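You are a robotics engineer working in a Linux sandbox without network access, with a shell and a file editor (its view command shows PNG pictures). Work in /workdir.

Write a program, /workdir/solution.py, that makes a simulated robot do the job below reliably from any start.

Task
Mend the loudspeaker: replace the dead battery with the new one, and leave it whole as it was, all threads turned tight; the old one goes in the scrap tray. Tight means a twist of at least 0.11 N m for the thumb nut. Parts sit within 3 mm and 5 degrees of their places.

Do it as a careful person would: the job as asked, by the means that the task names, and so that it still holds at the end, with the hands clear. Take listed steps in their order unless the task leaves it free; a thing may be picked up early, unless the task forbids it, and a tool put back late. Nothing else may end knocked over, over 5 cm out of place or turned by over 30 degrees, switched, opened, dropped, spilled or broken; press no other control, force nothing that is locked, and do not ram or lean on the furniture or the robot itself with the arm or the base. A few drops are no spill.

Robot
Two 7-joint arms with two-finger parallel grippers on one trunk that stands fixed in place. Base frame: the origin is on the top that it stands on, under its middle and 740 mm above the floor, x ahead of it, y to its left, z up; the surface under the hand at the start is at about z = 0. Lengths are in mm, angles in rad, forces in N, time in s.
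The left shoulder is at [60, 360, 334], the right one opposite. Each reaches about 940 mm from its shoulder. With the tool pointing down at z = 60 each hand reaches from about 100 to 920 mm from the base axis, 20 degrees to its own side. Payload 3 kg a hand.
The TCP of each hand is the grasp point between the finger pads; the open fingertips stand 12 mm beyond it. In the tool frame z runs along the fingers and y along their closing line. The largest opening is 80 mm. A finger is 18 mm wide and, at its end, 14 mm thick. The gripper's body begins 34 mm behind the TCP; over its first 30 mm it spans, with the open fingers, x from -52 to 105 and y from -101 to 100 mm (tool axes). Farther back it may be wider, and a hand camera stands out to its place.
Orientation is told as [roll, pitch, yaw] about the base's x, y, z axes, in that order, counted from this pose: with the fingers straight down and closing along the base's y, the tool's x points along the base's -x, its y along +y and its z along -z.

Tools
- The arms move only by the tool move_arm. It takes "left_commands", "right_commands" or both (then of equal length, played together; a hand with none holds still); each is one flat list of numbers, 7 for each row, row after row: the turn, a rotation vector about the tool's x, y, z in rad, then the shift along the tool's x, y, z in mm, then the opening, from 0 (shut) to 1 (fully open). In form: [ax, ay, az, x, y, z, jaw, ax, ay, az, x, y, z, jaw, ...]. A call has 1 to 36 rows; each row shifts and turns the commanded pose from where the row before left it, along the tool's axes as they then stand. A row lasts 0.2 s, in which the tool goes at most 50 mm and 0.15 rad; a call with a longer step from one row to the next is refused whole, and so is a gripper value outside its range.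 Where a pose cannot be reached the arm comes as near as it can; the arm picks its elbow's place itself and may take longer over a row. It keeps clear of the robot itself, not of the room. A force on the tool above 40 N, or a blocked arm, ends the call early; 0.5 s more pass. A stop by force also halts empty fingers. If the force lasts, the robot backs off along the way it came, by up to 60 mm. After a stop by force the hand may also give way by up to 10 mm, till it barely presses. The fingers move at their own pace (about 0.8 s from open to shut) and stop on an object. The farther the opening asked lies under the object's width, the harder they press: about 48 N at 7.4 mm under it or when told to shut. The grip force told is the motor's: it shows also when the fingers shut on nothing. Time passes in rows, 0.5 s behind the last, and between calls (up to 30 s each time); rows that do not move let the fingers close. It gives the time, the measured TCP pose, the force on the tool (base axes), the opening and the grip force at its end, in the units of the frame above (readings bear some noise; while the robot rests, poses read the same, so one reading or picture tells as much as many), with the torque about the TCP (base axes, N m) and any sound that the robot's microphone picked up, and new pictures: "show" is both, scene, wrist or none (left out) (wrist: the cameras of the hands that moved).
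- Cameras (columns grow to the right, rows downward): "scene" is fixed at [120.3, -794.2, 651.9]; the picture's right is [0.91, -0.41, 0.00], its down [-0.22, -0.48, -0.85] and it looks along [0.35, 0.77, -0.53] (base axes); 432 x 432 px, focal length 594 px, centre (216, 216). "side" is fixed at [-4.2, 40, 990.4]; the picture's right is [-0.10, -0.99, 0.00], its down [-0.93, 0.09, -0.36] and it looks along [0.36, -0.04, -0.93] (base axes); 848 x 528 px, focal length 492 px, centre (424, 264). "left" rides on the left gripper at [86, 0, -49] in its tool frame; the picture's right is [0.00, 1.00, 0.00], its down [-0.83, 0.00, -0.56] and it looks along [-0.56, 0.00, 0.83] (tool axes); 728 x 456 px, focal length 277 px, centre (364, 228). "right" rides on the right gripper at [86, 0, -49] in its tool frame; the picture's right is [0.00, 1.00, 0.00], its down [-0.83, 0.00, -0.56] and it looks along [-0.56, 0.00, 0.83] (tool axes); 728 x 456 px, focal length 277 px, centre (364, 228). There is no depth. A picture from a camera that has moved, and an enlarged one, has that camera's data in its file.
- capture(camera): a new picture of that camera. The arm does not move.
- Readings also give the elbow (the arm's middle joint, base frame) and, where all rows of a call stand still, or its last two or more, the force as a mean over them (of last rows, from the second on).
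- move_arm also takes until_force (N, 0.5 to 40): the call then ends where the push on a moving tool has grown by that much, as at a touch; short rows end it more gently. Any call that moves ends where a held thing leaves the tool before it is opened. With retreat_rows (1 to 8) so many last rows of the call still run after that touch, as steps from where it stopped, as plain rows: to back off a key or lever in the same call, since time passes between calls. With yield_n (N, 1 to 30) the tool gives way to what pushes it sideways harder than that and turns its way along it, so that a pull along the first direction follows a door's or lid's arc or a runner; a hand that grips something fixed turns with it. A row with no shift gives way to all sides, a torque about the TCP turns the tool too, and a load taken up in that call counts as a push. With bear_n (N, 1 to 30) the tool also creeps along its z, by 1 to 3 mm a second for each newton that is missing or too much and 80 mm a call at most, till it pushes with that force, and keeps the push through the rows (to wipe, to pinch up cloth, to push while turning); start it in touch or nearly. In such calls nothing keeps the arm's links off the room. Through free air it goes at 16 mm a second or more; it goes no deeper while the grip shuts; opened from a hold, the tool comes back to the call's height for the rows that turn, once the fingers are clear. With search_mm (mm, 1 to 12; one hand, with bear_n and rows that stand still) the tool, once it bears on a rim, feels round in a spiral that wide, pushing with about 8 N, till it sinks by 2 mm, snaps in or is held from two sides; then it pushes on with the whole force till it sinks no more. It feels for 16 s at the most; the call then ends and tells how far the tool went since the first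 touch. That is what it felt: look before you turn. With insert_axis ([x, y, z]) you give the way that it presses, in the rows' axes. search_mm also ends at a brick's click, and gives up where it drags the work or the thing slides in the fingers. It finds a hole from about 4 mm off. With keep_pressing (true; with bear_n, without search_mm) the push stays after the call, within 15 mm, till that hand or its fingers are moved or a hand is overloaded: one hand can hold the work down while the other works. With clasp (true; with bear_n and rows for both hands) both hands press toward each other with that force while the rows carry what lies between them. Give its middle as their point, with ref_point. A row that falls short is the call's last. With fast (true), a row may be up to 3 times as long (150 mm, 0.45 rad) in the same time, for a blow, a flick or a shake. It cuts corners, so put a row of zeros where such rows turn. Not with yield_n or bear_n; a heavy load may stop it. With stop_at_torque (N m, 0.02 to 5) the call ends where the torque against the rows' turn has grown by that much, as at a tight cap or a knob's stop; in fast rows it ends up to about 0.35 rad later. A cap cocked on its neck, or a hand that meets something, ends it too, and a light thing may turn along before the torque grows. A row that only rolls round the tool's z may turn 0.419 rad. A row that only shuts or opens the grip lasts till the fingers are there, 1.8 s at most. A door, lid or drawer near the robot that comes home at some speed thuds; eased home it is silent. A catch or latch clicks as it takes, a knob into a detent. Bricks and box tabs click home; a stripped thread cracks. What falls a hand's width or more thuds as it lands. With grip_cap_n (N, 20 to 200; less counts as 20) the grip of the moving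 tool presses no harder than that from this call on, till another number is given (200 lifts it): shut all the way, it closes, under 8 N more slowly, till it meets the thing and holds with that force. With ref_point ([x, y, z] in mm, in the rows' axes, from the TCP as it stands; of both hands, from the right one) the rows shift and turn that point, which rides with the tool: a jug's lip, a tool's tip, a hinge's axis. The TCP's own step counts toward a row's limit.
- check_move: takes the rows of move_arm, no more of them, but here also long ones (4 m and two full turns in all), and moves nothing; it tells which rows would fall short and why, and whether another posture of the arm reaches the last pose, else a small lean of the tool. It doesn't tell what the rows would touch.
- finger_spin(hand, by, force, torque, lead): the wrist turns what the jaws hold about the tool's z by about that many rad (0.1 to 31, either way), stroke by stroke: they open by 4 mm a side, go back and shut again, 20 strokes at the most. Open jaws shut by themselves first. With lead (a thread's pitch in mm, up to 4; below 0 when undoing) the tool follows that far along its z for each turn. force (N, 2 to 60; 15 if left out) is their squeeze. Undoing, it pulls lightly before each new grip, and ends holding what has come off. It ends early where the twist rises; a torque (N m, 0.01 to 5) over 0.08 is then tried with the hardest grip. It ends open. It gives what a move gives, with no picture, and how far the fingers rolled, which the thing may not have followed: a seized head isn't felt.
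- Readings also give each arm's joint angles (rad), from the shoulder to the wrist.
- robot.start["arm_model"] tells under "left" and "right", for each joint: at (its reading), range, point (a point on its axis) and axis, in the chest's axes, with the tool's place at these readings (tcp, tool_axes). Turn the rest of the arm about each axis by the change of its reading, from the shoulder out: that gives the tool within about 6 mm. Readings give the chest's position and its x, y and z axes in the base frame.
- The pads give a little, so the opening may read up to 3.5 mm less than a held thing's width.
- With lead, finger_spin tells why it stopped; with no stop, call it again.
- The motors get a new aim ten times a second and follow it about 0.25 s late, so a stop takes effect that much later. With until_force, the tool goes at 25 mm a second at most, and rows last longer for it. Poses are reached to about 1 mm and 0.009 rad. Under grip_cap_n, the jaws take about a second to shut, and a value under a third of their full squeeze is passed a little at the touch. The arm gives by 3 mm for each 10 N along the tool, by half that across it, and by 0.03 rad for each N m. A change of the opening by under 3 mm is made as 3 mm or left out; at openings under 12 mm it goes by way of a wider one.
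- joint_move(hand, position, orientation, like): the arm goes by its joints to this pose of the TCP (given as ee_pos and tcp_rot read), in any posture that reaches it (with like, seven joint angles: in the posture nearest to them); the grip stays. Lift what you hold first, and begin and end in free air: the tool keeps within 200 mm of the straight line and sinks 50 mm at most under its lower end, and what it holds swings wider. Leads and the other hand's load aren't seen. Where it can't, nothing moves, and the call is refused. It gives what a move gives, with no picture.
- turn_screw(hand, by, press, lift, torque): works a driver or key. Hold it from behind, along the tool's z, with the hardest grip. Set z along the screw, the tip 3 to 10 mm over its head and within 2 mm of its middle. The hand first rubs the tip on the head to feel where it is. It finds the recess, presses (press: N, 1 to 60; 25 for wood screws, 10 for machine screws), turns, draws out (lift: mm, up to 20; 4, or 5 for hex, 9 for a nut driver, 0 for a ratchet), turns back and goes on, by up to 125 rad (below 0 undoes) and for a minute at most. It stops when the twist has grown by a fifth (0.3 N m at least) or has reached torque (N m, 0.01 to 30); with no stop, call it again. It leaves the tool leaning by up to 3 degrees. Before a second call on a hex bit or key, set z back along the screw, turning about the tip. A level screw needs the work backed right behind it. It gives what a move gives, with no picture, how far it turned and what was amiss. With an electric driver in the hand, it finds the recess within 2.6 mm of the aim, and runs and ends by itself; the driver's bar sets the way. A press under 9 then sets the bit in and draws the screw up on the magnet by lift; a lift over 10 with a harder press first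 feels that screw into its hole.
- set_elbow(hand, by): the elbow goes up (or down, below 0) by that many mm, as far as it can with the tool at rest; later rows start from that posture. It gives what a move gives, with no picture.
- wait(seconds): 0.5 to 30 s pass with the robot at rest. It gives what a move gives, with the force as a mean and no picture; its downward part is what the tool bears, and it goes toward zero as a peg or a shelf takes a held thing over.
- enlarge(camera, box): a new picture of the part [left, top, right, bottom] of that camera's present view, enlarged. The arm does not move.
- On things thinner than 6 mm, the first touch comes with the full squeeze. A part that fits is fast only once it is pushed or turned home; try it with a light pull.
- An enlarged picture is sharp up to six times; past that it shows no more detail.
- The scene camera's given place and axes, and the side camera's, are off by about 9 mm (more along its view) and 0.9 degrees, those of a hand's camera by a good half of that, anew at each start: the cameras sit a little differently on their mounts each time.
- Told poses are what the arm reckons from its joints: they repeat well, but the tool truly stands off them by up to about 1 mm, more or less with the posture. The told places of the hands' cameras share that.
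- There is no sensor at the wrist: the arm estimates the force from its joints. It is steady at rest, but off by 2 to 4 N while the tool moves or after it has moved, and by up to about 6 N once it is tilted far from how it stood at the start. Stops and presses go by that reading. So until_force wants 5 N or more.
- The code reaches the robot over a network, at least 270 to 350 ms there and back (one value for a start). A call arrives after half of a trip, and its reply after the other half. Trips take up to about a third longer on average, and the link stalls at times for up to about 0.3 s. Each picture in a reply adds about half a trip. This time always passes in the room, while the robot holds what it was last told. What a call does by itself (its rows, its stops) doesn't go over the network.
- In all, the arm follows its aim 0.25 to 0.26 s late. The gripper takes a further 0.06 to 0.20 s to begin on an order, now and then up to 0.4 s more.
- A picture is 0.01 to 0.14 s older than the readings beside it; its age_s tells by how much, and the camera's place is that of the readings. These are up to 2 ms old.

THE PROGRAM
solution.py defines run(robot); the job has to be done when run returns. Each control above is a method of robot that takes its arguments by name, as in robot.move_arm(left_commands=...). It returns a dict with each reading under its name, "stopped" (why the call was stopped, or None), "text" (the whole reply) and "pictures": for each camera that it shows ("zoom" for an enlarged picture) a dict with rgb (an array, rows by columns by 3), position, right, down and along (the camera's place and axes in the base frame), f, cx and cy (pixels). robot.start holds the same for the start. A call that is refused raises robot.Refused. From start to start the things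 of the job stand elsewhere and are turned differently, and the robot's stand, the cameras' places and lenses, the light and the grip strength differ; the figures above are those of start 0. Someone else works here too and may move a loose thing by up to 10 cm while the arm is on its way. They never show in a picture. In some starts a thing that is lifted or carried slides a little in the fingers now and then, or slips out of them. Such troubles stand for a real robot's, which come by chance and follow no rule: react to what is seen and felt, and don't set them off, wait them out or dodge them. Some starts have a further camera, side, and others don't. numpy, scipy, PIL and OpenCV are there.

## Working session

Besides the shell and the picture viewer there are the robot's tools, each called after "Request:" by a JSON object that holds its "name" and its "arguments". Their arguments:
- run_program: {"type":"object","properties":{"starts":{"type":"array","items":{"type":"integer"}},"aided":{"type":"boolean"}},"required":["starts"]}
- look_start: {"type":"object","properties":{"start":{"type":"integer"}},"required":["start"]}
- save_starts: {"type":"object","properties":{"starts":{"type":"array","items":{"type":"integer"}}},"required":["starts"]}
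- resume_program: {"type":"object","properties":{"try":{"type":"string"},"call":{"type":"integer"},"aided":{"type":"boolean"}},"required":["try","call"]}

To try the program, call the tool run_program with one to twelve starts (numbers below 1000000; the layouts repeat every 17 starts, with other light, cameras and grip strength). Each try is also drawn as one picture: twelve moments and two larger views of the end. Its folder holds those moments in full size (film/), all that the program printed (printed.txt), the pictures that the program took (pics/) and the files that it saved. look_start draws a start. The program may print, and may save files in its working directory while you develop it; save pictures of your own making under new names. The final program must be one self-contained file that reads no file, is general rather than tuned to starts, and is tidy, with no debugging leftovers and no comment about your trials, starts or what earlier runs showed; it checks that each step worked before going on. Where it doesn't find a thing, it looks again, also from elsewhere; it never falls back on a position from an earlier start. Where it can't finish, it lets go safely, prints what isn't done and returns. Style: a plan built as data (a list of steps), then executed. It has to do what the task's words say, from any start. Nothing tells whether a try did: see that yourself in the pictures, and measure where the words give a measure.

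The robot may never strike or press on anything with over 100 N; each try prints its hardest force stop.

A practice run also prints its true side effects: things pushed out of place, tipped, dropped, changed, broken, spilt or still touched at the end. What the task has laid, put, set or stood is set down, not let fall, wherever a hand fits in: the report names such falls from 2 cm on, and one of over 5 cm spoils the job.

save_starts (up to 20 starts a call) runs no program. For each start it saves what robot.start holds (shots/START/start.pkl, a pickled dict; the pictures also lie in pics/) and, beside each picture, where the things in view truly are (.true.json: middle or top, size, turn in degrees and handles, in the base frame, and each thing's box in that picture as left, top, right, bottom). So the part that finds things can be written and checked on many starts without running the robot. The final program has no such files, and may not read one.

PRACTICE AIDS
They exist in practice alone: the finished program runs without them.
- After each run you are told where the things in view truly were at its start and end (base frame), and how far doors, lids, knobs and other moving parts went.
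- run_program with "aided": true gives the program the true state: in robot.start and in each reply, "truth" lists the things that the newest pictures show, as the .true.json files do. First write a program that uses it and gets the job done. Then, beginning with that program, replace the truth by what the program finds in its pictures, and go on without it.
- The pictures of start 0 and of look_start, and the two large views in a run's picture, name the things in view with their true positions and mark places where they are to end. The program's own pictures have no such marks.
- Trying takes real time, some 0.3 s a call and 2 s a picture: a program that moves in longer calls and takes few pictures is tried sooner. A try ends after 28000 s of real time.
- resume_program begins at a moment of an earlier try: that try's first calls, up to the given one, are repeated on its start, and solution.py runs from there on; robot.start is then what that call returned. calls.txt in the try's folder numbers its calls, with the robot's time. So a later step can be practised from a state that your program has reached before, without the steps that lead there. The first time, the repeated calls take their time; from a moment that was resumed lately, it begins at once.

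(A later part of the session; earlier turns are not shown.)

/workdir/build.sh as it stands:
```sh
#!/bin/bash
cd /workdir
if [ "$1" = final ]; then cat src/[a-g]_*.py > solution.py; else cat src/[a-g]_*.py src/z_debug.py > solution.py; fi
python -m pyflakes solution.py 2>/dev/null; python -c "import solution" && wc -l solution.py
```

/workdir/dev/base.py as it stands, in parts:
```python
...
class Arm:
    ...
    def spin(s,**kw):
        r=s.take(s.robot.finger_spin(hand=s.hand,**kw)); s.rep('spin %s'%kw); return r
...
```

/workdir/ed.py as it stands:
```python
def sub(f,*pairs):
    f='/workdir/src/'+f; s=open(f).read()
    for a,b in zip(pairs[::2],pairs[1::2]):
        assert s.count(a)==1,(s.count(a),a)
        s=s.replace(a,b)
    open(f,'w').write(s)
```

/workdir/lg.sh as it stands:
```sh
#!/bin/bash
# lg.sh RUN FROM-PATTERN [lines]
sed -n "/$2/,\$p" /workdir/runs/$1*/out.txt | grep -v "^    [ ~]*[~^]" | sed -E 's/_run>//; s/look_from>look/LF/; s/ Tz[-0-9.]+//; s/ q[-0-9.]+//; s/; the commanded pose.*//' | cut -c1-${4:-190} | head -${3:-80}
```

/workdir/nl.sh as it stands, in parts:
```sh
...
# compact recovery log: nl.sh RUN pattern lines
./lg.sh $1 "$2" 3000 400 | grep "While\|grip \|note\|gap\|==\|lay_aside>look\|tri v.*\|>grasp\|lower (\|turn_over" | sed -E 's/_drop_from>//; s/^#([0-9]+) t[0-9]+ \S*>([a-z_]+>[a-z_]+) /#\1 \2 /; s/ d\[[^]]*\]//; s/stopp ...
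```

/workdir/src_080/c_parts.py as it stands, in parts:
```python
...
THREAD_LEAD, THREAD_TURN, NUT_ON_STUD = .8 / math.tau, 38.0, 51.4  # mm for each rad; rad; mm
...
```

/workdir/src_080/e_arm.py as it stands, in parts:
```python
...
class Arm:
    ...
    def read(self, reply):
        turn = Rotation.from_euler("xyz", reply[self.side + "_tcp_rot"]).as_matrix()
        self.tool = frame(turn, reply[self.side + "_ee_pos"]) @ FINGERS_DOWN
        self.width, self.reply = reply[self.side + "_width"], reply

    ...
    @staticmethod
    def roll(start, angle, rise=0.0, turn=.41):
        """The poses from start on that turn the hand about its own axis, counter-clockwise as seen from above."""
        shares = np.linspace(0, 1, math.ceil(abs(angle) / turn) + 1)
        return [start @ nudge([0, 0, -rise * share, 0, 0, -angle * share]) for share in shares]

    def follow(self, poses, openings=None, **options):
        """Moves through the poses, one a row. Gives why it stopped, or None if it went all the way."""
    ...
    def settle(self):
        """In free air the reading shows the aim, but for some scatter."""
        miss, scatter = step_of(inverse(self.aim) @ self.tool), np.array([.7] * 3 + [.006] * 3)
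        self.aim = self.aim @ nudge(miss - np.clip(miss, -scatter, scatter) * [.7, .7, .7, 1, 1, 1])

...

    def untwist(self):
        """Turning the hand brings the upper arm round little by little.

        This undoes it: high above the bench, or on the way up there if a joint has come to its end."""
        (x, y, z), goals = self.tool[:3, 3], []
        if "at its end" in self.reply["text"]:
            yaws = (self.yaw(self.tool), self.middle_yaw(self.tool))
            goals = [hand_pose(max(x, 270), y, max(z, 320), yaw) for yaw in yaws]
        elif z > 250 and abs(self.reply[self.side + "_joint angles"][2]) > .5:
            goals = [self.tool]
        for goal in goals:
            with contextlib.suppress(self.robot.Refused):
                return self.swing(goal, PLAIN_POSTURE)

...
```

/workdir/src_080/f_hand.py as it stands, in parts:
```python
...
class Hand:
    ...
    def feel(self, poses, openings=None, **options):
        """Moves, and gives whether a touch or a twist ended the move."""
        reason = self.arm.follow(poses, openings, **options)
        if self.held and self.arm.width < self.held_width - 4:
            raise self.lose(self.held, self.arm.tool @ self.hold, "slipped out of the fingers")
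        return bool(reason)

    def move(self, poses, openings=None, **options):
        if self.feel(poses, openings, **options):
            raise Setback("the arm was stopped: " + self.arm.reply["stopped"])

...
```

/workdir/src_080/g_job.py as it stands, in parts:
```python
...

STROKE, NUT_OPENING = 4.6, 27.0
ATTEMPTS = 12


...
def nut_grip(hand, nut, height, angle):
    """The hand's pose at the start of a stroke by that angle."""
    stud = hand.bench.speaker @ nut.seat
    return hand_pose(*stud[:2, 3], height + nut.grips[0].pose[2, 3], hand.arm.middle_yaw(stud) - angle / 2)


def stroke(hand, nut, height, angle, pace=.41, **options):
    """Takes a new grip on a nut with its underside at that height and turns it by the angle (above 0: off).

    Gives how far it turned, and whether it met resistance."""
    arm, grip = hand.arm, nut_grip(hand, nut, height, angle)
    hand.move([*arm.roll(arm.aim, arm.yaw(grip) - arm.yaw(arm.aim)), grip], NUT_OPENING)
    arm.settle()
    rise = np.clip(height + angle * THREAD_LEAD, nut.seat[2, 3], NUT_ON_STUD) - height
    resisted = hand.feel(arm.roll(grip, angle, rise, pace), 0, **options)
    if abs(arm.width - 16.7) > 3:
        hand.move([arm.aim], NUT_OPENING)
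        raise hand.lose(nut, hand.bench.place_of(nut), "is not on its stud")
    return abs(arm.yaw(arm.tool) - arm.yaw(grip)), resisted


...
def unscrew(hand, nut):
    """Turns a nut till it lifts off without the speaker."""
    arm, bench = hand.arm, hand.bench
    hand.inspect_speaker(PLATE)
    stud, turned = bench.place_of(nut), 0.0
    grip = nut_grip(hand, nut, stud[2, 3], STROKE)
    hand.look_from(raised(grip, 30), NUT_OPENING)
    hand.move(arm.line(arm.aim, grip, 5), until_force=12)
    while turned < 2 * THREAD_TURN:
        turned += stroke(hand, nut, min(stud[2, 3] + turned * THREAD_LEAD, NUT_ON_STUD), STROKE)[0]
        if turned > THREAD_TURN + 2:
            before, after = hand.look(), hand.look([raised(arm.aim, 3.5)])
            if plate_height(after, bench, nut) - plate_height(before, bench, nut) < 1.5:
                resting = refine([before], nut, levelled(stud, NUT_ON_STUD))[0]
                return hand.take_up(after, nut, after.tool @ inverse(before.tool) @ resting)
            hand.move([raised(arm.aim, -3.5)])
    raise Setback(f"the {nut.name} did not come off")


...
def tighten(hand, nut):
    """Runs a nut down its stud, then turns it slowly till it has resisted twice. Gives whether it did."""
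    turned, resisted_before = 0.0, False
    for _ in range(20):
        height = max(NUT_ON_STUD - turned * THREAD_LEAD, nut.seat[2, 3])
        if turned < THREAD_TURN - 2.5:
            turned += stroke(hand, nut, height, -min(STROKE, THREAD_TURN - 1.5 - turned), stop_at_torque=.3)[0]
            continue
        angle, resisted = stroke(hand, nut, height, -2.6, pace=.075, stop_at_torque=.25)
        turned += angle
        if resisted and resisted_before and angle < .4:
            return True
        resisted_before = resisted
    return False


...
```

Request:
{"name": "run_program", "arguments": {"starts": [123,126,128,129,132,133], "aided": true}}

```text
start 123: the program ran to its end; ended at 229 s after 71 calls; force stops 0; side effects: none; picture: runs/084_start123/film.png
truly, at the start (base frame, mm): new battery middle [405.0, -39.0, 5.0], turned -126.0 degrees; grille cover middle [318.0, 130.0, 40.0], turned -90.0 degrees; scrap tray top [258.0, -100.0, 4.0], turned 55.0 degrees; leaflet middle [576.0, 37.0, 133.0], turned -83.0 degrees; power bank sleeve middle [468.0, -325.0, 41.0], turned -90.0 degrees; scrap tray middle [258.0, -100.0, 12.0], turned -125.0 degrees
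truly, at the end (base frame, mm): new battery middle [405.0, -39.0, 5.0], turned -126.0 degrees; amplifier board middle [318.0, 130.0, 33.0], turned -90.0 degrees; driver plate middle [318.0, 130.0, 39.0], turned -90.0 degrees; thumb nut middle [318.0, 188.0, 51.0], turned -135.0 degrees; thumb nut middle [318.0, 72.0, 51.0], turned -135.0 degrees; grille cover middle [206.0, 125.0, 21.0], turned -90.0 degrees; scrap tray top [258.0, -100.0, 4.0], turned 55.0 degrees; speaker back shell middle [318.0, 130.0, 28.0], turned -90.0 degrees; leaflet middle [576.0, 37.0, 133.0], turned -83.0 degrees; scrap tray middle [258.0, -100.0, 12.0], turned -125.0 degrees
While RES F43 T0.14 from -126 rolled 2.37 n3 TW 15s -> +13; T0.22 from -113 rolled 2.98 n3 TW 18s -> +25; over +43 over +45
While RES F43 T0.18 from -122 rolled 2.74 n3 TW 17s -> +23; T0.18 from -103 rolled 2.32 n3 TW 17s -> +24; over +43 over +45 cpu 4

start 126: the program ran to its end; ended at 229 s after 69 calls; force stops 0; side effects: none; picture: runs/084_start126/film.png
truly, at the start (base frame, mm): new battery middle [355.0, 6.0, 5.0], turned 64.0 degrees; grille cover middle [268.0, 80.0, 40.0], turned -90.0 degrees; scrap tray top [324.0, -130.0, 4.0], turned -107.0 degrees; leaflet middle [514.0, 119.0, 133.0], turned -93.0 degrees; scrap tray middle [324.0, -130.0, 12.0], turned 73.0 degrees; power bank sleeve middle [418.0, -375.0, 41.0], turned -90.0 degrees; round cell middle [208.0, -330.0, 36.0], turned -90.0 degrees; upper cell spacer middle [353.0, -440.0, 12.0], turned -90.0 degrees
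truly, at the end (base frame, mm): new battery middle [355.0, 6.0, 5.0], turned 64.0 degrees; amplifier board middle [268.0, 80.0, 33.0], turned -90.0 degrees; driver plate middle [268.0, 80.0, 39.0], turned -90.0 degrees; thumb nut middle [268.0, 138.0, 51.0], turned -132.0 degrees; thumb nut middle [268.0, 22.0, 51.0], turned -132.0 degrees; grille cover middle [296.0, 291.0, 21.0], turned -90.0 degrees; scrap tray top [324.0, -130.0, 4.0], turned -107.0 degrees; speaker back shell middle [268.0, 80.0, 28.0], turned -90.0 degrees; leaflet middle [514.0, 119.0, 133.0], turned -93.0 degrees; scrap tray middle [324.0, -130.0, 12.0], turned 73.0 degrees
While RES F37 T0.14 from -126 rolled 2.37 n3 TW 15s -> +17; T0.22 from -109 rolled 2.98 n3 TW 18s -> +26; over +41 over +42
While RES F37 T0.18 from -124 rolled 2.74 n3 TW 18s -> +23; T0.18 from -86 rolled 1.90 n3 TW 17s -> +23; over +41 over +42 cpu 4

start 128: the program ran to its end; ended at 234 s after 71 calls; force stops 0; side effects: none; picture: runs/084_start128/film.png
truly, at the start (base frame, mm): new battery middle [414.0, 163.0, 5.0], turned 44.0 degrees; grille cover middle [318.0, 130.0, 40.0], turned -90.0 degrees; scrap tray top [429.0, -93.0, 4.0], turned 168.0 degrees; leaflet middle [570.0, 249.0, 133.0], turned -87.0 degrees; scrap tray middle [429.0, -93.0, 12.0], turned -12.0 degrees; speaker back shell middle [318.0, 130.0, 28.0], turned -90.0 degrees; power bank sleeve middle [468.0, -325.0, 41.0], turned -90.0 degrees
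truly, at the end (base frame, mm): new battery middle [414.0, 163.0, 5.0], turned 44.0 degrees; amplifier board middle [318.0, 130.0, 33.0], turned -90.0 degrees; driver plate middle [318.0, 130.0, 39.0], turned -90.0 degrees; thumb nut middle [318.0, 188.0, 51.0], turned -136.0 degrees; thumb nut middle [318.0, 72.0, 51.0], turned -136.0 degrees; grille cover middle [206.0, 125.0, 21.0], turned -90.0 degrees; scrap tray top [429.0, -93.0, 4.0], turned 168.0 degrees; speaker back shell middle [318.0, 130.0, 28.0], turned -90.0 degrees; leaflet middle [570.0, 249.0, 133.0], turned -87.0 degrees; scrap tray middle [429.0, -93.0, 12.0], turned -12.0 degrees
While RES F45 T0.14 from -126 rolled 2.37 n3 TW 16s -> +15; T0.22 from -111 rolled 2.98 n3 TW 17s -> +24; over +44 over +46
While RES F45 T0.18 from -122 rolled 2.74 n3 TW 17s -> +23; T0.18 from -103 rolled 2.32 n3 TW 17s -> +24; over +44 over +46 cpu 4

start 129: the program ran to its end; ended at 246 s after 71 calls; force stops 0; side effects: none; picture: runs/084_start129/film.png
truly, at the start (base frame, mm): new battery middle [425.0, 267.0, 5.0], turned -113.0 degrees; grille cover middle [318.0, 230.0, 40.0], turned -90.0 degrees; scrap tray top [400.0, -23.0, 4.0], turned -170.0 degrees; leaflet middle [601.0, 309.0, 133.0], turned -92.0 degrees; scrap tray middle [400.0, -23.0, 12.0], turned 10.0 degrees; power bank sleeve middle [468.0, -225.0, 41.0], turned -90.0 degrees; speaker back shell middle [318.0, 230.0, 28.0], turned -90.0 degrees
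truly, at the end (base frame, mm): new battery middle [425.0, 267.0, 5.0], turned -113.0 degrees; amplifier board middle [318.0, 230.0, 33.0], turned -90.0 degrees; driver plate middle [318.0, 230.0, 39.0], turned -90.0 degrees; thumb nut middle [318.0, 288.0, 51.0], turned -137.0 degrees; thumb nut middle [317.0, 172.0, 51.0], turned -137.0 degrees; grille cover middle [204.0, 171.0, 21.0], turned -90.0 degrees; scrap tray top [400.0, -23.0, 4.0], turned -170.0 degrees; speaker back shell middle [318.0, 230.0, 28.0], turned -90.0 degrees; leaflet middle [601.0, 309.0, 133.0], turned -92.0 degrees; scrap tray middle [400.0, -23.0, 12.0], turned 10.0 degrees
While RES F47 T0.14 from -121 rolled 2.37 n3 TW 16s -> +14; T0.22 from -113 rolled 3.81 n5 TW 29s -> +26; over +45 over +47
While RES F47 T0.18 from -125 rolled 2.74 n3 TW 17s -> +22; T0.18 from -88 rolled 2.32 n3 TW 17s -> +24; over +45 over +47 cpu 4

start 132: the program ran to its end; ended at 231 s after 70 calls; force stops 0; side effects: none; picture: runs/084_start132/film.png
truly, at the start (base frame, mm): new battery middle [270.0, -116.0, 5.0], turned -110.0 degrees; grille cover middle [318.0, 130.0, 40.0], turned -90.0 degrees; scrap tray top [431.0, -51.0, 4.0], turned 74.0 degrees; leaflet middle [625.0, 15.0, 133.0], turned -89.0 degrees; power bank sleeve middle [468.0, -325.0, 41.0], turned -90.0 degrees; scrap tray middle [431.0, -51.0, 12.0], turned -106.0 degrees; upper cell spacer middle [403.0, -390.0, 12.0], turned -90.0 degrees; round cell middle [258.0, -280.0, 36.0], turned -90.0 degrees; round cell middle [258.0, -314.0, 36.0], turned -90.0 degrees; lower cell spacer middle [338.0, -390.0, 7.0], turned -90.0 degrees; speaker back shell middle [318.0, 130.0, 28.0], turned -90.0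 degrees; round cell middle [258.0, -348.0, 36.0], turned -90.0 degrees; round cell middle [258.0, -382.0, 36.0], turned -90.0 degrees; round cell middle [258.0, -416.0, 36.0], turned -90.0 degrees
truly, at the end (base frame, mm): new battery middle [270.0, -116.0, 5.0], turned -110.0 degrees; amplifier board middle [318.0, 130.0, 33.0], turned -90.0 degrees; driver plate middle [318.0, 130.0, 39.0], turned -90.0 degrees; thumb nut middle [318.0, 188.0, 51.0], turned -136.0 degrees; thumb nut middle [318.0, 72.0, 51.0], turned -135.0 degrees; grille cover middle [205.0, 126.0, 21.0], turned -90.0 degrees; scrap tray top [431.0, -51.0, 4.0], turned 74.0 degrees; speaker back shell middle [318.0, 130.0, 28.0], turned -90.0 degrees; scrap tray middle [431.0, -51.0, 12.0], turned -106.0 degrees; leaflet middle [625.0, 15.0, 133.0], turned -89.0 degrees
While RES F44 T0.14 from -126 rolled 2.37 n3 TW 15s -> +14; T0.22 from -112 rolled 2.98 n3 TW 17s -> +25; over +44 over +45
While RES F44 T0.18 from -122 rolled 2.74 n3 TW 17s -> +22; T0.18 from -104 rolled 2.32 n3 TW 17s -> +25; over +44 over +46 cpu 5

start 133: the program ran to its end; ended at 232 s after 69 calls; force stops 0; side effects: none; picture: runs/084_start133/film.png
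truly, at the start (base frame, mm): new battery middle [154.0, -5.0, 5.0], turned 170.0 degrees; grille cover middle [268.0, 80.0, 40.0], turned -90.0 degrees; scrap tray top [327.0, -200.0, 4.0], turned 121.0 degrees; leaflet middle [500.0, 153.0, 133.0], turned -69.0 degrees; power bank sleeve middle [418.0, -375.0, 41.0], turned -90.0 degrees; scrap tray middle [327.0, -200.0, 12.0], turned -59.0 degrees; upper cell spacer middle [353.0, -440.0, 12.0], turned -90.0 degrees; round cell middle [208.0, -330.0, 36.0], turned -90.0 degrees; round cell middle [208.0, -364.0, 36.0], turned -90.0 degrees; lower cell spacer middle [288.0, -440.0, 7.0], turned -90.0 degrees; round cell middle [208.0, -398.0, 36.0], turned -90.0 degrees; round cell middle [208.0, -432.0, 36.0], turned -90.0 degrees
truly, at the end (base frame, mm): new battery middle [154.0, -5.0, 5.0], turned 170.0 degrees; amplifier board middle [268.0, 81.0, 33.0], turned -90.0 degrees; driver plate middle [268.0, 81.0, 39.0], turned -90.0 degrees; thumb nut middle [268.0, 139.0, 51.0], turned -137.0 degrees; thumb nut middle [268.0, 23.0, 51.0], turned -137.0 degrees; grille cover middle [460.0, -175.0, 21.0], turned -90.0 degrees; scrap tray top [327.0, -200.0, 4.0], turned 121.0 degrees; speaker back shell middle [268.0, 81.0, 28.0], turned -90.0 degrees; leaflet middle [500.0, 153.0, 133.0], turned -69.0 degrees; scrap tray middle [327.0, -200.0, 12.0], turned -59.0 degrees
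While RES F44 T0.14 from -125 rolled 2.37 n3 TW 15s -> +13; T0.22 from -113 rolled 2.97 n3 TW 18s -> +25; over +46 over +47
While RES F44 T0.18 from -125 rolled 2.37 n3 TW 15s -> +20; T0.18 from -106 rolled 2.30 n3 TW 17s -> +27; over +46 over +47 cpu 4
```

```bash
cd /workdir && grep -h KEYS runs/084_start129/out.txt | cut -c1-300; grep "KEYS" -B2 -A2 runs/084_start129/out.txt | cut -c1-230 | head -12
```

```text
KEYS {'stopped': 'the twist at the wrist rose to the torque asked for', 'time_s': 107.8, 'fingers rolled': 2.374, 'strokes': 3, 'truth': [{'name': 'new battery', 'centre': [425.0, 267.0, 5.0], 'size': [50.0, 34.0, 10.0], 'yaw': -113.0, 'tilt': 0, 'foot_top_z': [0.0, 10.0]}, {'name': 'amplifier board
KEYS {'stopped': 'the twist at the wrist rose to the torque asked for', 'time_s': 146.5, 'fingers rolled': 3.805, 'strokes': 5, 'truth': [{'name': 'new battery', 'centre': [425.0, 267.0, 5.0], 'size': [50.0, 34.0, 10.0], 'yaw': -113.0, 'tilt': 0, 'foot_top_z': [0.0, 10.0]}, {'name': 'amplifier board
KEYS {'stopped': 'the twist at the wrist rose to the torque asked for', 'time_s': 201.0, 'fingers rolled': 2.74, 'strokes': 3, 'truth': [{'name': 'new battery', 'centre': [425.0, 267.0, 5.0], 'size': [50.0, 34.0, 10.0], 'yaw': -113.0, 'tilt': 0, 'foot_top_z': [0.0, 10.0]}, {'name': 'amplifier board'
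KEYS {'stopped': 'the twist at the wrist rose to the torque asked for', 'time_s': 227.7, 'fingers rolled': 2.321, 'strokes': 3, 'truth': [{'name': 'new battery', 'centre': [425.0, 267.0, 5.0], 'size': [50.0, 34.0, 10.0], 'yaw': -113.0, 'tilt': 0, 'foot_top_z': [0.0, 10.0]}, {'name': 'amplifier board
#33 t92 _run (318.4 172.0 61.3 | -136.5 t0.3) d[0.3, -0.1, 0.0] F[1.4, -2.8, -2.2] Tz0.00 w27.4 q0.6
#34 t108 _run (318.3 172.2 60.7 | 135.3 t0.2) d[0.2, 0.1, -0.6] F[0.1, -1.8, -0.1] Tz-0.07 w28.1 q0.4 fingers rolled: 2.374 strokes: 3 stopped: the twist at the wrist rose to the torque asked for
KEYS {'stopped': 'the twist at the wrist rose to the torque asked for', 'time_s': 107.8, 'fingers rolled': 2.374, 'strokes': 3, 'truth': [{'name': 'new battery', 'centre': [425.0, 267.0, 5.0], 'size': [50.0, 34.0, 10.0], 'yaw': -1
#35 t109 _run><lambda>>yaw (318.4 172.2 60.7 | 135.3 t0.2) d[0.1, 0.0, 0.0] F[0.0, -1.8, -0.1] Tz-0.07 w28.1 q0.4
#36 t111 _run>stroke (317.9 172.7 61.3 | 45.7 t0.1) d[-0.2, 0.6, 0.3] F[1.0, -0.8, 0.1] Tz-0.04 w28.1 q0.1
--
#39 t117 _run (318.2 171.9 60.9 | -136.3 t0.3) d[0.1, -0.2, -0.4] F[1.2, -1.8, -0.5] Tz-0.08 w27.4 q0.6
#40 t146 _run (317.6 172.8 60.2 | 97.1 t0.0) d[-0.5, 0.7, -1.1] F[0.3, -1.7, -0.7] Tz-0.02 w27.8 q0.3 fingers rolled: 3.805 strokes: 5 stopped: the twist at the wrist rose to the torque asked for
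KEYS {'stopped': 'the twist at the wrist rose to the torque asked for', 'time_s': 146.5, 'fingers rolled': 3.805, 'strokes': 5, 'truth': [{'name': 'new battery', 'centre': [425.0, 267.0, 5.0], 'size': [50.0, 34.0, 10.0], 'yaw': -1
#41 t148 _run><lambda>>yaw (317.6 172.9 60.2 | 97.1 t0.0) d[0.0, 0.1, 0.0] F[0.3, -1.8, -0.7] Tz-0.02 w27.8 q0.3
#42 t150 _run>stroke (317.7 171.9 61.3 | -176.6 t0.1) d[-0.4, -0.2, 0.3] F[1.0, -2.7, -0.3] Tz-0.01 w27.8 q0.6
--
```

```bash
cd /workdir && cat > _e.py <<'EOF'
from ed import sub
sub('e_arm.py',
'''    def untwist(self):
''',
'''    def spin(self, angle, torque):
        """Screws what is between the fingers in by that angle at most. Gives whether the twist rose to the torque."""
        self.read(self.robot.finger_spin(hand=self.side, by=angle, force=30, torque=torque, lead=THREAD_LEAD * math.tau))
        self.aim, self.opening = self.tool, self.width
        return "torque asked" in (self.reply["stopped"] or "")

    def untwist(self):
''')
sub('g_job.py',
'''STROKE, NUT_OPENING = 4.6, 27.0
''',
'''STROKE, NUT_OPENING = 4.6, 27.0
TIGHT = .18  # N m; the task asks for 0.11 at least
''',
'''def stroke(hand, nut, height, angle, pace=.41, **options):
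    """Takes a new grip on a nut with its underside at that height and turns it by the angle (above 0: off).

    Gives how far it turned, and whether it met resistance."""
    arm, grip = hand.arm, nut_grip(hand, nut, height, angle)
    hand.move([*arm.roll(arm.aim, arm.yaw(grip) - arm.yaw(arm.aim)), grip], NUT_OPENING)
    arm.settle()
    rise = np.clip(height + angle * THREAD_LEAD, nut.seat[2, 3], NUT_ON_STUD) - height
    resisted = hand.feel(arm.roll(grip, angle, rise, pace), 0, **options)
''',
'''def wind_back(hand, grip):
    """Opens the fingers round a nut and turns them to the start of a stroke."""
    arm = hand.arm
    hand.move([*arm.roll(arm.aim, arm.yaw(grip) - arm.yaw(arm.aim)), grip], NUT_OPENING)
    arm.settle()


def stroke(hand, nut, height, angle, **options):
    """Takes a new grip on a nut with its underside at that height and turns it by the angle (above 0: off).

    Gives how far it turned."""
    arm, grip = hand.arm, nut_grip(hand, nut, height, angle)
    wind_back(hand, grip)
    rise = np.clip(height + angle * THREAD_LEAD, nut.seat[2, 3], NUT_ON_STUD) - height
    hand.feel(arm.roll(grip, angle, rise), 0, **options)
''',
'''    return abs(arm.yaw(arm.tool) - arm.yaw(grip)), resisted
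''',
'''    return abs(arm.yaw(arm.tool) - arm.yaw(grip))
''',
'''NUT_ON_STUD), STROKE)[0]
''', '''NUT_ON_STUD), STROKE)
''',
'''    """Runs a nut down its stud, then turns it slowly till it has resisted twice. Gives whether it did."""
    turned, resisted_before = 0.0, False
    for _ in range(20):
        height = max(NUT_ON_STUD - turned * THREAD_LEAD, nut.seat[2, 3])
        if turned < THREAD_TURN - 2.5:
            turned += stroke(hand, nut, height, -min(STROKE, THREAD_TURN - 1.5 - turned), stop_at_torque=.3)[0]
            continue
        angle, resisted = stroke(hand, nut, height, -2.6, pace=.075, stop_at_torque=.25)
        turned += angle
        if resisted and resisted_before and angle < .4:
            return True
        resisted_before = resisted
    return False
''',
'''    """Runs a nut nearly down its stud in long strokes, then spins it till it is tight. Gives whether it is."""
    left = THREAD_TURN
    for _ in range(20):
        if left < 2.5:
            break
        height = NUT_ON_STUD - (THREAD_TURN - left) * THREAD_LEAD
        left -= stroke(hand, nut, height, -min(STROKE, left - 1.5), stop_at_torque=.3)
    for _ in range(4):
        wind_back(hand, nut_grip(hand, nut, nut.seat[2, 3] + .3, -4))
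        if hand.arm.spin(5, TIGHT):
            return True
    return False
''')
sub('e_arm.py', 'def roll(start, angle, rise=0.0, turn=.41):', 'def roll(start, angle, rise=0.0):', 'math.ceil(abs(angle) / turn) + 1', 'math.ceil(abs(angle) / .41) + 1')
EOF
python _e.py && grep -n "\.roll(" src/*.py | cut -c1-170; cat > dev/x18.py <<'EOF'
_tighten = tighten
def tighten(hand, nut):
    arm = hand.arm; ok = _tighten(hand, nut); rolled = arm.reply.get("fingers rolled")
    def yaw():
        arm.follow([arm.aim], NUT_OPENING, show="wrist")
        r = [o["yaw"] for o in arm.reply.get("truth") or [] if o["name"] == "thumb nut" and "centre" in o and math.dist(o["centre"][:2], arm.tool[:2, 3]) < 8]
        return r[0] if r else float("nan")
    y0 = yaw(); stroke(hand, nut, nut.seat[2, 3], -2.6); force = arm.reply["right_grip_force"]
    print("While RES", ok, "rolled", rolled, "F", force, "to slip limit %+.0f" % ((y0 - yaw() + 180) % 360 - 180))
    return ok
EOF
./mk.sh dev/x18.py
```

```text
src/b_fit.py:69:        sides = corners[np.roll(order, -1)] - corners[order]
src/b_fit.py:75:        points = edge.points[order[side]] * share + edge.points[np.roll(order, -1)[side]] * (1 - share)
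src/f_hand.py:471:            helper.go(helper.roll(helper.aim, -np.sign(angle) * QUARTER) + helper.line(raised(level, 200), level))
src/f_hand.py:479:            helper.go(helper.roll(level, angle))
src/g_job.py:78:    hand.move([*arm.roll(arm.aim, arm.yaw(grip) - arm.yaw(arm.aim)), grip], NUT_OPENING)
src/g_job.py:89:    hand.feel(arm.roll(grip, angle, rise), 0, **options)
```

Request:
{"name": "run_program", "arguments": {"starts": [123,126,133,147,148,149,150,151], "aided": true}}

```text
start 123: the program ran to its end; ended at 751 s after 216 calls; force stops 0; side effects: none; picture: runs/085_start123/film.png
truly, at the start (base frame, mm): new battery middle [405.0, -39.0, 5.0], turned -126.0 degrees; grille cover middle [318.0, 130.0, 40.0], turned -90.0 degrees; scrap tray top [258.0, -100.0, 4.0], turned 55.0 degrees; leaflet middle [576.0, 37.0, 133.0], turned -83.0 degrees; power bank sleeve middle [468.0, -325.0, 41.0], turned -90.0 degrees; scrap tray middle [258.0, -100.0, 12.0], turned -125.0 degrees
truly, at the end (base frame, mm): new battery middle [318.0, 130.0, 23.0], turned -90.0 degrees; grille cover middle [318.0, 130.0, 40.0], turned -90.0 degrees; dead battery middle [259.0, -100.0, 9.0], turned -95.0 degrees; scrap tray top [258.0, -100.0, 4.0], turned 55.0 degrees; leaflet middle [576.0, 37.0, 133.0], turned -83.0 degrees; speaker back shell middle [318.0, 130.0, 28.0], turned -90.0 degrees; scrap tray middle [258.0, -100.0, 12.0], turned -125.0 degrees
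While RES True rolled 1.92 F 43.2 to slip limit +20
While RES True rolled 1.92 F 43.1 to slip limit +23
The loudspeaker is mended. cpu 24

start 126: the program ran to its end; ended at 783 s after 225 calls; force stops 0; side effects: none; picture: runs/085_start126/film.png
truly, at the start (base frame, mm): new battery middle [355.0, 6.0, 5.0], turned 64.0 degrees; grille cover middle [268.0, 80.0, 40.0], turned -90.0 degrees; scrap tray top [324.0, -130.0, 4.0], turned -107.0 degrees; leaflet middle [514.0, 119.0, 133.0], turned -93.0 degrees; scrap tray middle [324.0, -130.0, 12.0], turned 73.0 degrees; power bank sleeve middle [418.0, -375.0, 41.0], turned -90.0 degrees; round cell middle [208.0, -330.0, 36.0], turned -90.0 degrees; upper cell spacer middle [353.0, -440.0, 12.0], turned -90.0 degrees
truly, at the end (base frame, mm): new battery middle [269.0, 79.0, 23.0], turned -90.0 degrees; grille cover middle [268.0, 80.0, 40.0], turned -90.0 degrees; dead battery middle [326.0, -130.0, 9.0], turned -106.0 degrees; scrap tray top [324.0, -130.0, 4.0], turned -107.0 degrees; speaker back shell middle [268.0, 80.0, 28.0], turned -90.0 degrees; scrap tray middle [324.0, -130.0, 12.0], turned 73.0 degrees; leaflet middle [514.0, 119.0, 133.0], turned -93.0 degrees
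While RES True rolled 1.536 F 36.8 to slip limit +23
While RES True rolled 1.92 F 36.7 to slip limit +21
The loudspeaker is mended. cpu 25

start 133: the program ran to its end; ended at 798 s after 227 calls; force stops 0; side effects: none; picture: runs/085_start133/film.png
truly, at the start (base frame, mm): new battery middle [154.0, -5.0, 5.0], turned 170.0 degrees; grille cover middle [268.0, 80.0, 40.0], turned -90.0 degrees; scrap tray top [327.0, -200.0, 4.0], turned 121.0 degrees; leaflet middle [500.0, 153.0, 133.0], turned -69.0 degrees; power bank sleeve middle [418.0, -375.0, 41.0], turned -90.0 degrees; scrap tray middle [327.0, -200.0, 12.0], turned -59.0 degrees; upper cell spacer middle [353.0, -440.0, 12.0], turned -90.0 degrees; round cell middle [208.0, -330.0, 36.0], turned -90.0 degrees; round cell middle [208.0, -364.0, 36.0], turned -90.0 degrees; lower cell spacer middle [288.0, -440.0, 7.0], turned -90.0 degrees; round cell middle [208.0, -398.0, 36.0], turned -90.0 degrees; round cell middle [208.0, -432.0, 36.0], turned -90.0 degrees
truly, at the end (base frame, mm): new battery middle [269.0, 80.0, 23.0], turned -90.0 degrees; grille cover middle [268.0, 80.0, 40.0], turned -90.0 degrees; dead battery middle [330.0, -200.0, 9.0], turned -89.0 degrees; scrap tray top [327.0, -200.0, 4.0], turned 121.0 degrees; speaker back shell middle [268.0, 80.0, 28.0], turned -90.0 degrees; leaflet middle [500.0, 153.0, 133.0], turned -69.0 degrees; scrap tray middle [327.0, -200.0, 12.0], turned -59.0 degrees
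While RES True rolled 1.536 F 44.2 to slip limit +28
While RES True rolled 1.902 F 44.7 to slip limit +23
The loudspeaker is mended. cpu 25

start 147: the program ran to its end; ended at 825 s after 227 calls; force stops 0; side effects: none; picture: runs/085_start147/film.png
truly, at the start (base frame, mm): new battery middle [398.0, 24.0, 5.0], turned -154.0 degrees; grille cover middle [318.0, 130.0, 40.0], turned -90.0 degrees; scrap tray top [297.0, -107.0, 4.0], turned 101.0 degrees; leaflet middle [571.0, 18.0, 133.0], turned -86.0 degrees; power bank sleeve middle [468.0, -325.0, 41.0], turned -90.0 degrees; speaker back shell middle [318.0, 130.0, 28.0], turned -90.0 degrees; scrap tray middle [297.0, -107.0, 12.0], turned -79.0 degrees; upper cell spacer middle [403.0, -390.0, 12.0], turned -90.0 degrees; round cell middle [258.0, -280.0, 36.0], turned -90.0 degrees; lower cell spacer middle [338.0, -390.0, 7.0], turned -90.0 degrees
truly, at the end (base frame, mm): new battery middle [318.0, 130.0, 23.0], turned -90.0 degrees; grille cover middle [318.0, 130.0, 40.0], turned -90.0 degrees; dead battery middle [299.0, -104.0, 9.0], turned -79.0 degrees; scrap tray top [297.0, -107.0, 4.0], turned 101.0 degrees; leaflet middle [571.0, 18.0, 133.0], turned -86.0 degrees; speaker back shell middle [318.0, 130.0, 28.0], turned -90.0 degrees; scrap tray middle [297.0, -107.0, 12.0], turned -79.0 degrees
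While RES True rolled 1.902 F 50.2 to slip limit +26
While trying to screw the left nut tight: the left nut slipped out of the fingers.
While RES True rolled 1.902 F 50.0 to slip limit +25
The loudspeaker is mended. cpu 28

start 148: the program ran to its end; ended at 772 s after 216 calls; force stops 0; side effects: none; picture: runs/085_start148/film.png
truly, at the start (base frame, mm): new battery middle [181.0, 147.0, 5.0], turned -159.0 degrees; grille cover middle [318.0, 180.0, 40.0], turned -90.0 degrees; scrap tray top [273.0, -95.0, 4.0], turned -172.0 degrees; leaflet middle [512.0, 181.0, 133.0], turned -98.0 degrees; speaker back shell middle [318.0, 180.0, 28.0], turned -90.0 degrees; power bank sleeve middle [468.0, -275.0, 41.0], turned -90.0 degrees
truly, at the end (base frame, mm): new battery middle [318.0, 179.0, 23.0], turned -90.0 degrees; grille cover middle [318.0, 180.0, 40.0], turned -90.0 degrees; dead battery middle [273.0, -94.0, 9.0], turned -52.0 degrees; scrap tray top [273.0, -95.0, 4.0], turned -172.0 degrees; leaflet middle [512.0, 181.0, 133.0], turned -98.0 degrees; speaker back shell middle [318.0, 180.0, 28.0], turned -90.0 degrees; scrap tray middle [273.0, -95.0, 12.0], turned 8.0 degrees
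While RES True rolled 2.042 F 41.8 to slip limit +22
While RES True rolled 1.728 F 42.1 to slip limit +27
The loudspeaker is mended. cpu 24

start 149: the program ran to its end; ended at 747 s after 215 calls; force stops 0; side effects: none; picture: runs/085_start149/film.png
truly, at the start (base frame, mm): new battery middle [270.0, -116.0, 5.0], turned -110.0 degrees; grille cover middle [318.0, 130.0, 40.0], turned -90.0 degrees; scrap tray top [431.0, -51.0, 4.0], turned 74.0 degrees; leaflet middle [625.0, 15.0, 133.0], turned -89.0 degrees; power bank sleeve middle [468.0, -325.0, 41.0], turned -90.0 degrees; scrap tray middle [431.0, -51.0, 12.0], turned -106.0 degrees; upper cell spacer middle [403.0, -390.0, 12.0], turned -90.0 degrees; speaker back shell middle [318.0, 130.0, 28.0], turned -90.0 degrees; leaflet middle [637.0, -590.0, 133.0], turned -90.0 degrees
truly, at the end (base frame, mm): new battery middle [318.0, 129.0, 23.0], turned -90.0 degrees; grille cover middle [318.0, 130.0, 40.0], turned -90.0 degrees; dead battery middle [432.0, -49.0, 9.0], turned -166.0 degrees; scrap tray top [431.0, -51.0, 4.0], turned 74.0 degrees; speaker back shell middle [318.0, 130.0, 28.0], turned -90.0 degrees; scrap tray middle [431.0, -51.0, 12.0], turned -106.0 degrees; leaflet middle [625.0, 15.0, 133.0], turned -89.0 degrees
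While RES True rolled 1.85 F 37.7 to slip limit +21
While RES True rolled 1.92 F 37.6 to slip limit +20
The loudspeaker is mended. cpu 23

start 150: the program ran to its end; ended at 1171 s after 308 calls; force stops 0; side effects: none; picture: runs/085_start150/film.png
truly, at the start (base frame, mm): new battery middle [154.0, -5.0, 5.0], turned 170.0 degrees; grille cover middle [268.0, 80.0, 40.0], turned -90.0 degrees; scrap tray top [327.0, -200.0, 4.0], turned 121.0 degrees; leaflet middle [500.0, 153.0, 133.0], turned -69.0 degrees; power bank sleeve middle [418.0, -375.0, 41.0], turned -90.0 degrees; scrap tray middle [327.0, -200.0, 12.0], turned -59.0 degrees
truly, at the end (base frame, mm): new battery middle [268.0, 79.0, 23.0], turned -90.0 degrees; grille cover middle [268.0, 80.0, 40.0], turned -90.0 degrees; dead battery middle [328.0, -199.0, 9.0], turned -88.0 degrees; scrap tray top [327.0, -200.0, 4.0], turned 121.0 degrees; speaker back shell middle [268.0, 80.0, 28.0], turned -90.0 degrees; leaflet middle [500.0, 153.0, 133.0], turned -69.0 degrees; scrap tray middle [327.0, -200.0, 12.0], turned -59.0 degrees
While trying to take out the driver plate: the driver plate slipped out of the fingers.
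While trying to put back the driver plate: the driver plate slipped out of the fingers.
While trying to put back the driver plate: the driver plate could not be gripped the right way.
While RES True rolled 1.902 F 43.8 to slip limit +23
While RES True rolled 1.868 F 43.7 to slip limit +26
The loudspeaker is mended. cpu 58

start 151: the program ran to its end; ended at 776 s after 218 calls; force stops 0; side effects: none; picture: runs/085_start151/film.png
truly, at the start (base frame, mm): new battery middle [242.0, 40.0, 5.0], turned -98.0 degrees; grille cover middle [318.0, 130.0, 40.0], turned -90.0 degrees; scrap tray top [217.0, -89.0, 4.0], turned 121.0 degrees; leaflet middle [536.0, 142.0, 133.0], turned -80.0 degrees; power bank sleeve middle [468.0, -325.0, 41.0], turned -90.0 degrees; speaker back shell middle [318.0, 130.0, 28.0], turned -90.0 degrees
truly, at the end (base frame, mm): new battery middle [318.0, 130.0, 23.0], turned -90.0 degrees; grille cover middle [318.0, 130.0, 40.0], turned -90.0 degrees; dead battery middle [219.0, -88.0, 9.0], turned -89.0 degrees; scrap tray top [217.0, -89.0, 4.0], turned 121.0 degrees; leaflet middle [536.0, 142.0, 133.0], turned -80.0 degrees; speaker back shell middle [318.0, 130.0, 28.0], turned -90.0 degrees; scrap tray middle [217.0, -89.0, 12.0], turned -59.0 degrees
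While RES True rolled 1.728 F 39.4 to slip limit +26
While RES True rolled 1.92 F 38.6 to slip limit +22
The loudspeaker is mended. cpu 24
```

```bash
cd /workdir && rm -rf src_085 && cp -r src src_085 && ./build.sh final && ./lg.sh 085_start150 "put back the driver plate" 330 400 | grep "While\|grip \|note\|==\|lay_aside>look \|>grasp \|lower (\|turn_over\|shove (" | sed -E 's/^#([0-9]+) t[0-9]+ \S*>([a-z_]+>[a-z_]+) /#\1 \2 /; s/ d\[[^]]*\]//; s/ F\[[^]]*\]//; s/stopped in row [0-9]+: //' | uniq | cut -c1-130 | head -75
```

```text
1582 solution.py
== put back the driver plate
     grip 0 0 True c0.0
     grip 6 0 False c3.1
     grip 0 0 True c0.0
     grip 6 0 False c3.1
#154 fetch>grasp (232.4 230.5 23.4 | 179.7 t0.3) w56.2
#157 touch_down>lower (299.4 230.9 23.4 | -0.4 t0.1) w45.0 TOUCH
#159 lay_aside>look (299.2 230.1 83.6 | -0.4 t0.1) w55.1
     grip 1 0 False c3.0
     grip 1 0 False c2.0
#161 fetch>grasp (265.7 229.9 20.9 | -0.4 t0.1) w56.2
#164 touch_down>lower (249.5 215.5 21.2 | 179.9 t0.2) w45.4 TOUCH
#166 lay_aside>look (249.2 214.1 81.1 | 179.9 t0.2) w55.4
     grip 4 0 False c3.0
     grip 4 0 False c2.0
#168 fetch>grasp (249.4 215.2 22.7 | 179.9 t0.1) w56.2
While trying to put back the driver plate: the driver plate slipped out of the fingers.
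     note driver plate (248.2 195.4 0.6 | 172.7 t0.2)
     grip 6 0 False c0.1
     grip 6 0 False c-0.9
#179 set_right>grasp (214.4 200.2 23.9 | 172.7 t0.1) w56.2
#182 touch_down>lower (300.3 231.0 23.8 | -0.1 t0.2) w45.0 TOUCH
#184 lay_aside>look (300.0 230.7 84.0 | -0.1 t0.2) w55.1
     grip 1 0 False c3.0
     grip 1 0 False c2.0
#187 fetch>grasp (266.5 230.1 21.0 | -0.4 t0.2) w56.2
#190 touch_down>lower (266.1 231.0 20.9 | -0.4 t0.3) w45.4 TOUCH
#192 lay_aside>look (265.3 229.7 81.0 | -0.4 t0.3) w55.4
     grip 1 0 False c3.0
     grip 1 0 False c2.0
#194 fetch>grasp (266.0 229.8 20.6 | -0.4 t0.2) w56.2
#198 touch_down>lower (475.4 -189.2 29.2 | -0.4 t0.1) w45.4 TOUCH
#199 touch_down>lower (475.8 -189.3 28.7 | -0.3 t0.2) w45.4 TOUCH
#203 touch_down>lower (266.7 231.5 20.6 | -0.2 t2.3) w45.4
#205 lay_aside>look (266.1 230.3 81.8 | -0.2 t1.9) w55.4
     grip 1 0 False c3.0
     grip 1 0 False c2.0
#207 fetch>grasp (266.1 230.7 20.6 | -0.2 t0.1) w56.2
#211 touch_down>lower (476.3 -189.4 29.5 | -0.2 t0.2) w45.4 TOUCH
#212 touch_down>lower (476.7 -189.9 28.9 | -0.1 t0.6) w45.4 TOUCH
#216 touch_down>lower (265.6 215.8 20.6 | 179.8 t2.4) w45.4 TOUCH
#218 lay_aside>look (265.2 214.2 80.5 | 179.8 t2.3) w55.4
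While trying to put back the driver plate: the driver plate could not be gripped the right way.
     grip 0 0 True c0.0
     grip 6 0 False c3.1
     grip 0 0 True c0.0
     grip 0 0 True c-1.0
#224 fetch>grasp (265.8 214.8 20.8 | 0.0 t0.2) w56.2
#227 insert>lower (268.5 80.4 51.4 | 89.9 t0.1) w45.4 TOUCH
== screw the right nut tight
     grip 0 0 True c0.0
     grip 0 0 True c-0.5
#233 fetch>grasp (445.1 -173.6 14.1 | -2.4 t0.2) w28.1
#237 insert>lower (268.5 22.1 67.0 | -121.6 t0.3) w16.6 TOUCH
While RES True rolled 1.902 F 43.8 to slip limit +23
== screw the left nut tight
     grip 0 0 True c0.0
     grip 0 0 True c-1.0
#265 fetch>grasp (401.0 -115.4 14.1 | -1.4 t0.2) w27.4
#269 insert>lower (267.8 138.0 65.5 | -116.1 t0.2) w16.6 TOUCH
While RES True rolled 1.868 F 43.7 to slip limit +26
== clip the cover on
     grip 0 0 True c0.0
     grip 0 0 True c-1.0
#297 fetch>grasp (265.0 -69.8 26.1 | 179.4 t0.2) w68.0
#300 insert>lower (268.1 80.6 46.3 | 89.2 t0.2) w57.6 TOUCH
```

```bash
cd /workdir && wc -l solution.py && diff -rq src src_085; ls; grep -n "debug\|DEBUG\|truth" solution.py | head
```

```text
1582 solution.py
_e.py
build.sh
dev
ed.py
lg.sh
lst.py
mk.sh
nl.sh
pics
runs
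shots
solution.py
solution_080.py
src
src_025
src_038
src_039
src_054
src_058
src_067
src_073
src_075
src_078
src_080
src_085
st.sh
start0
v
```

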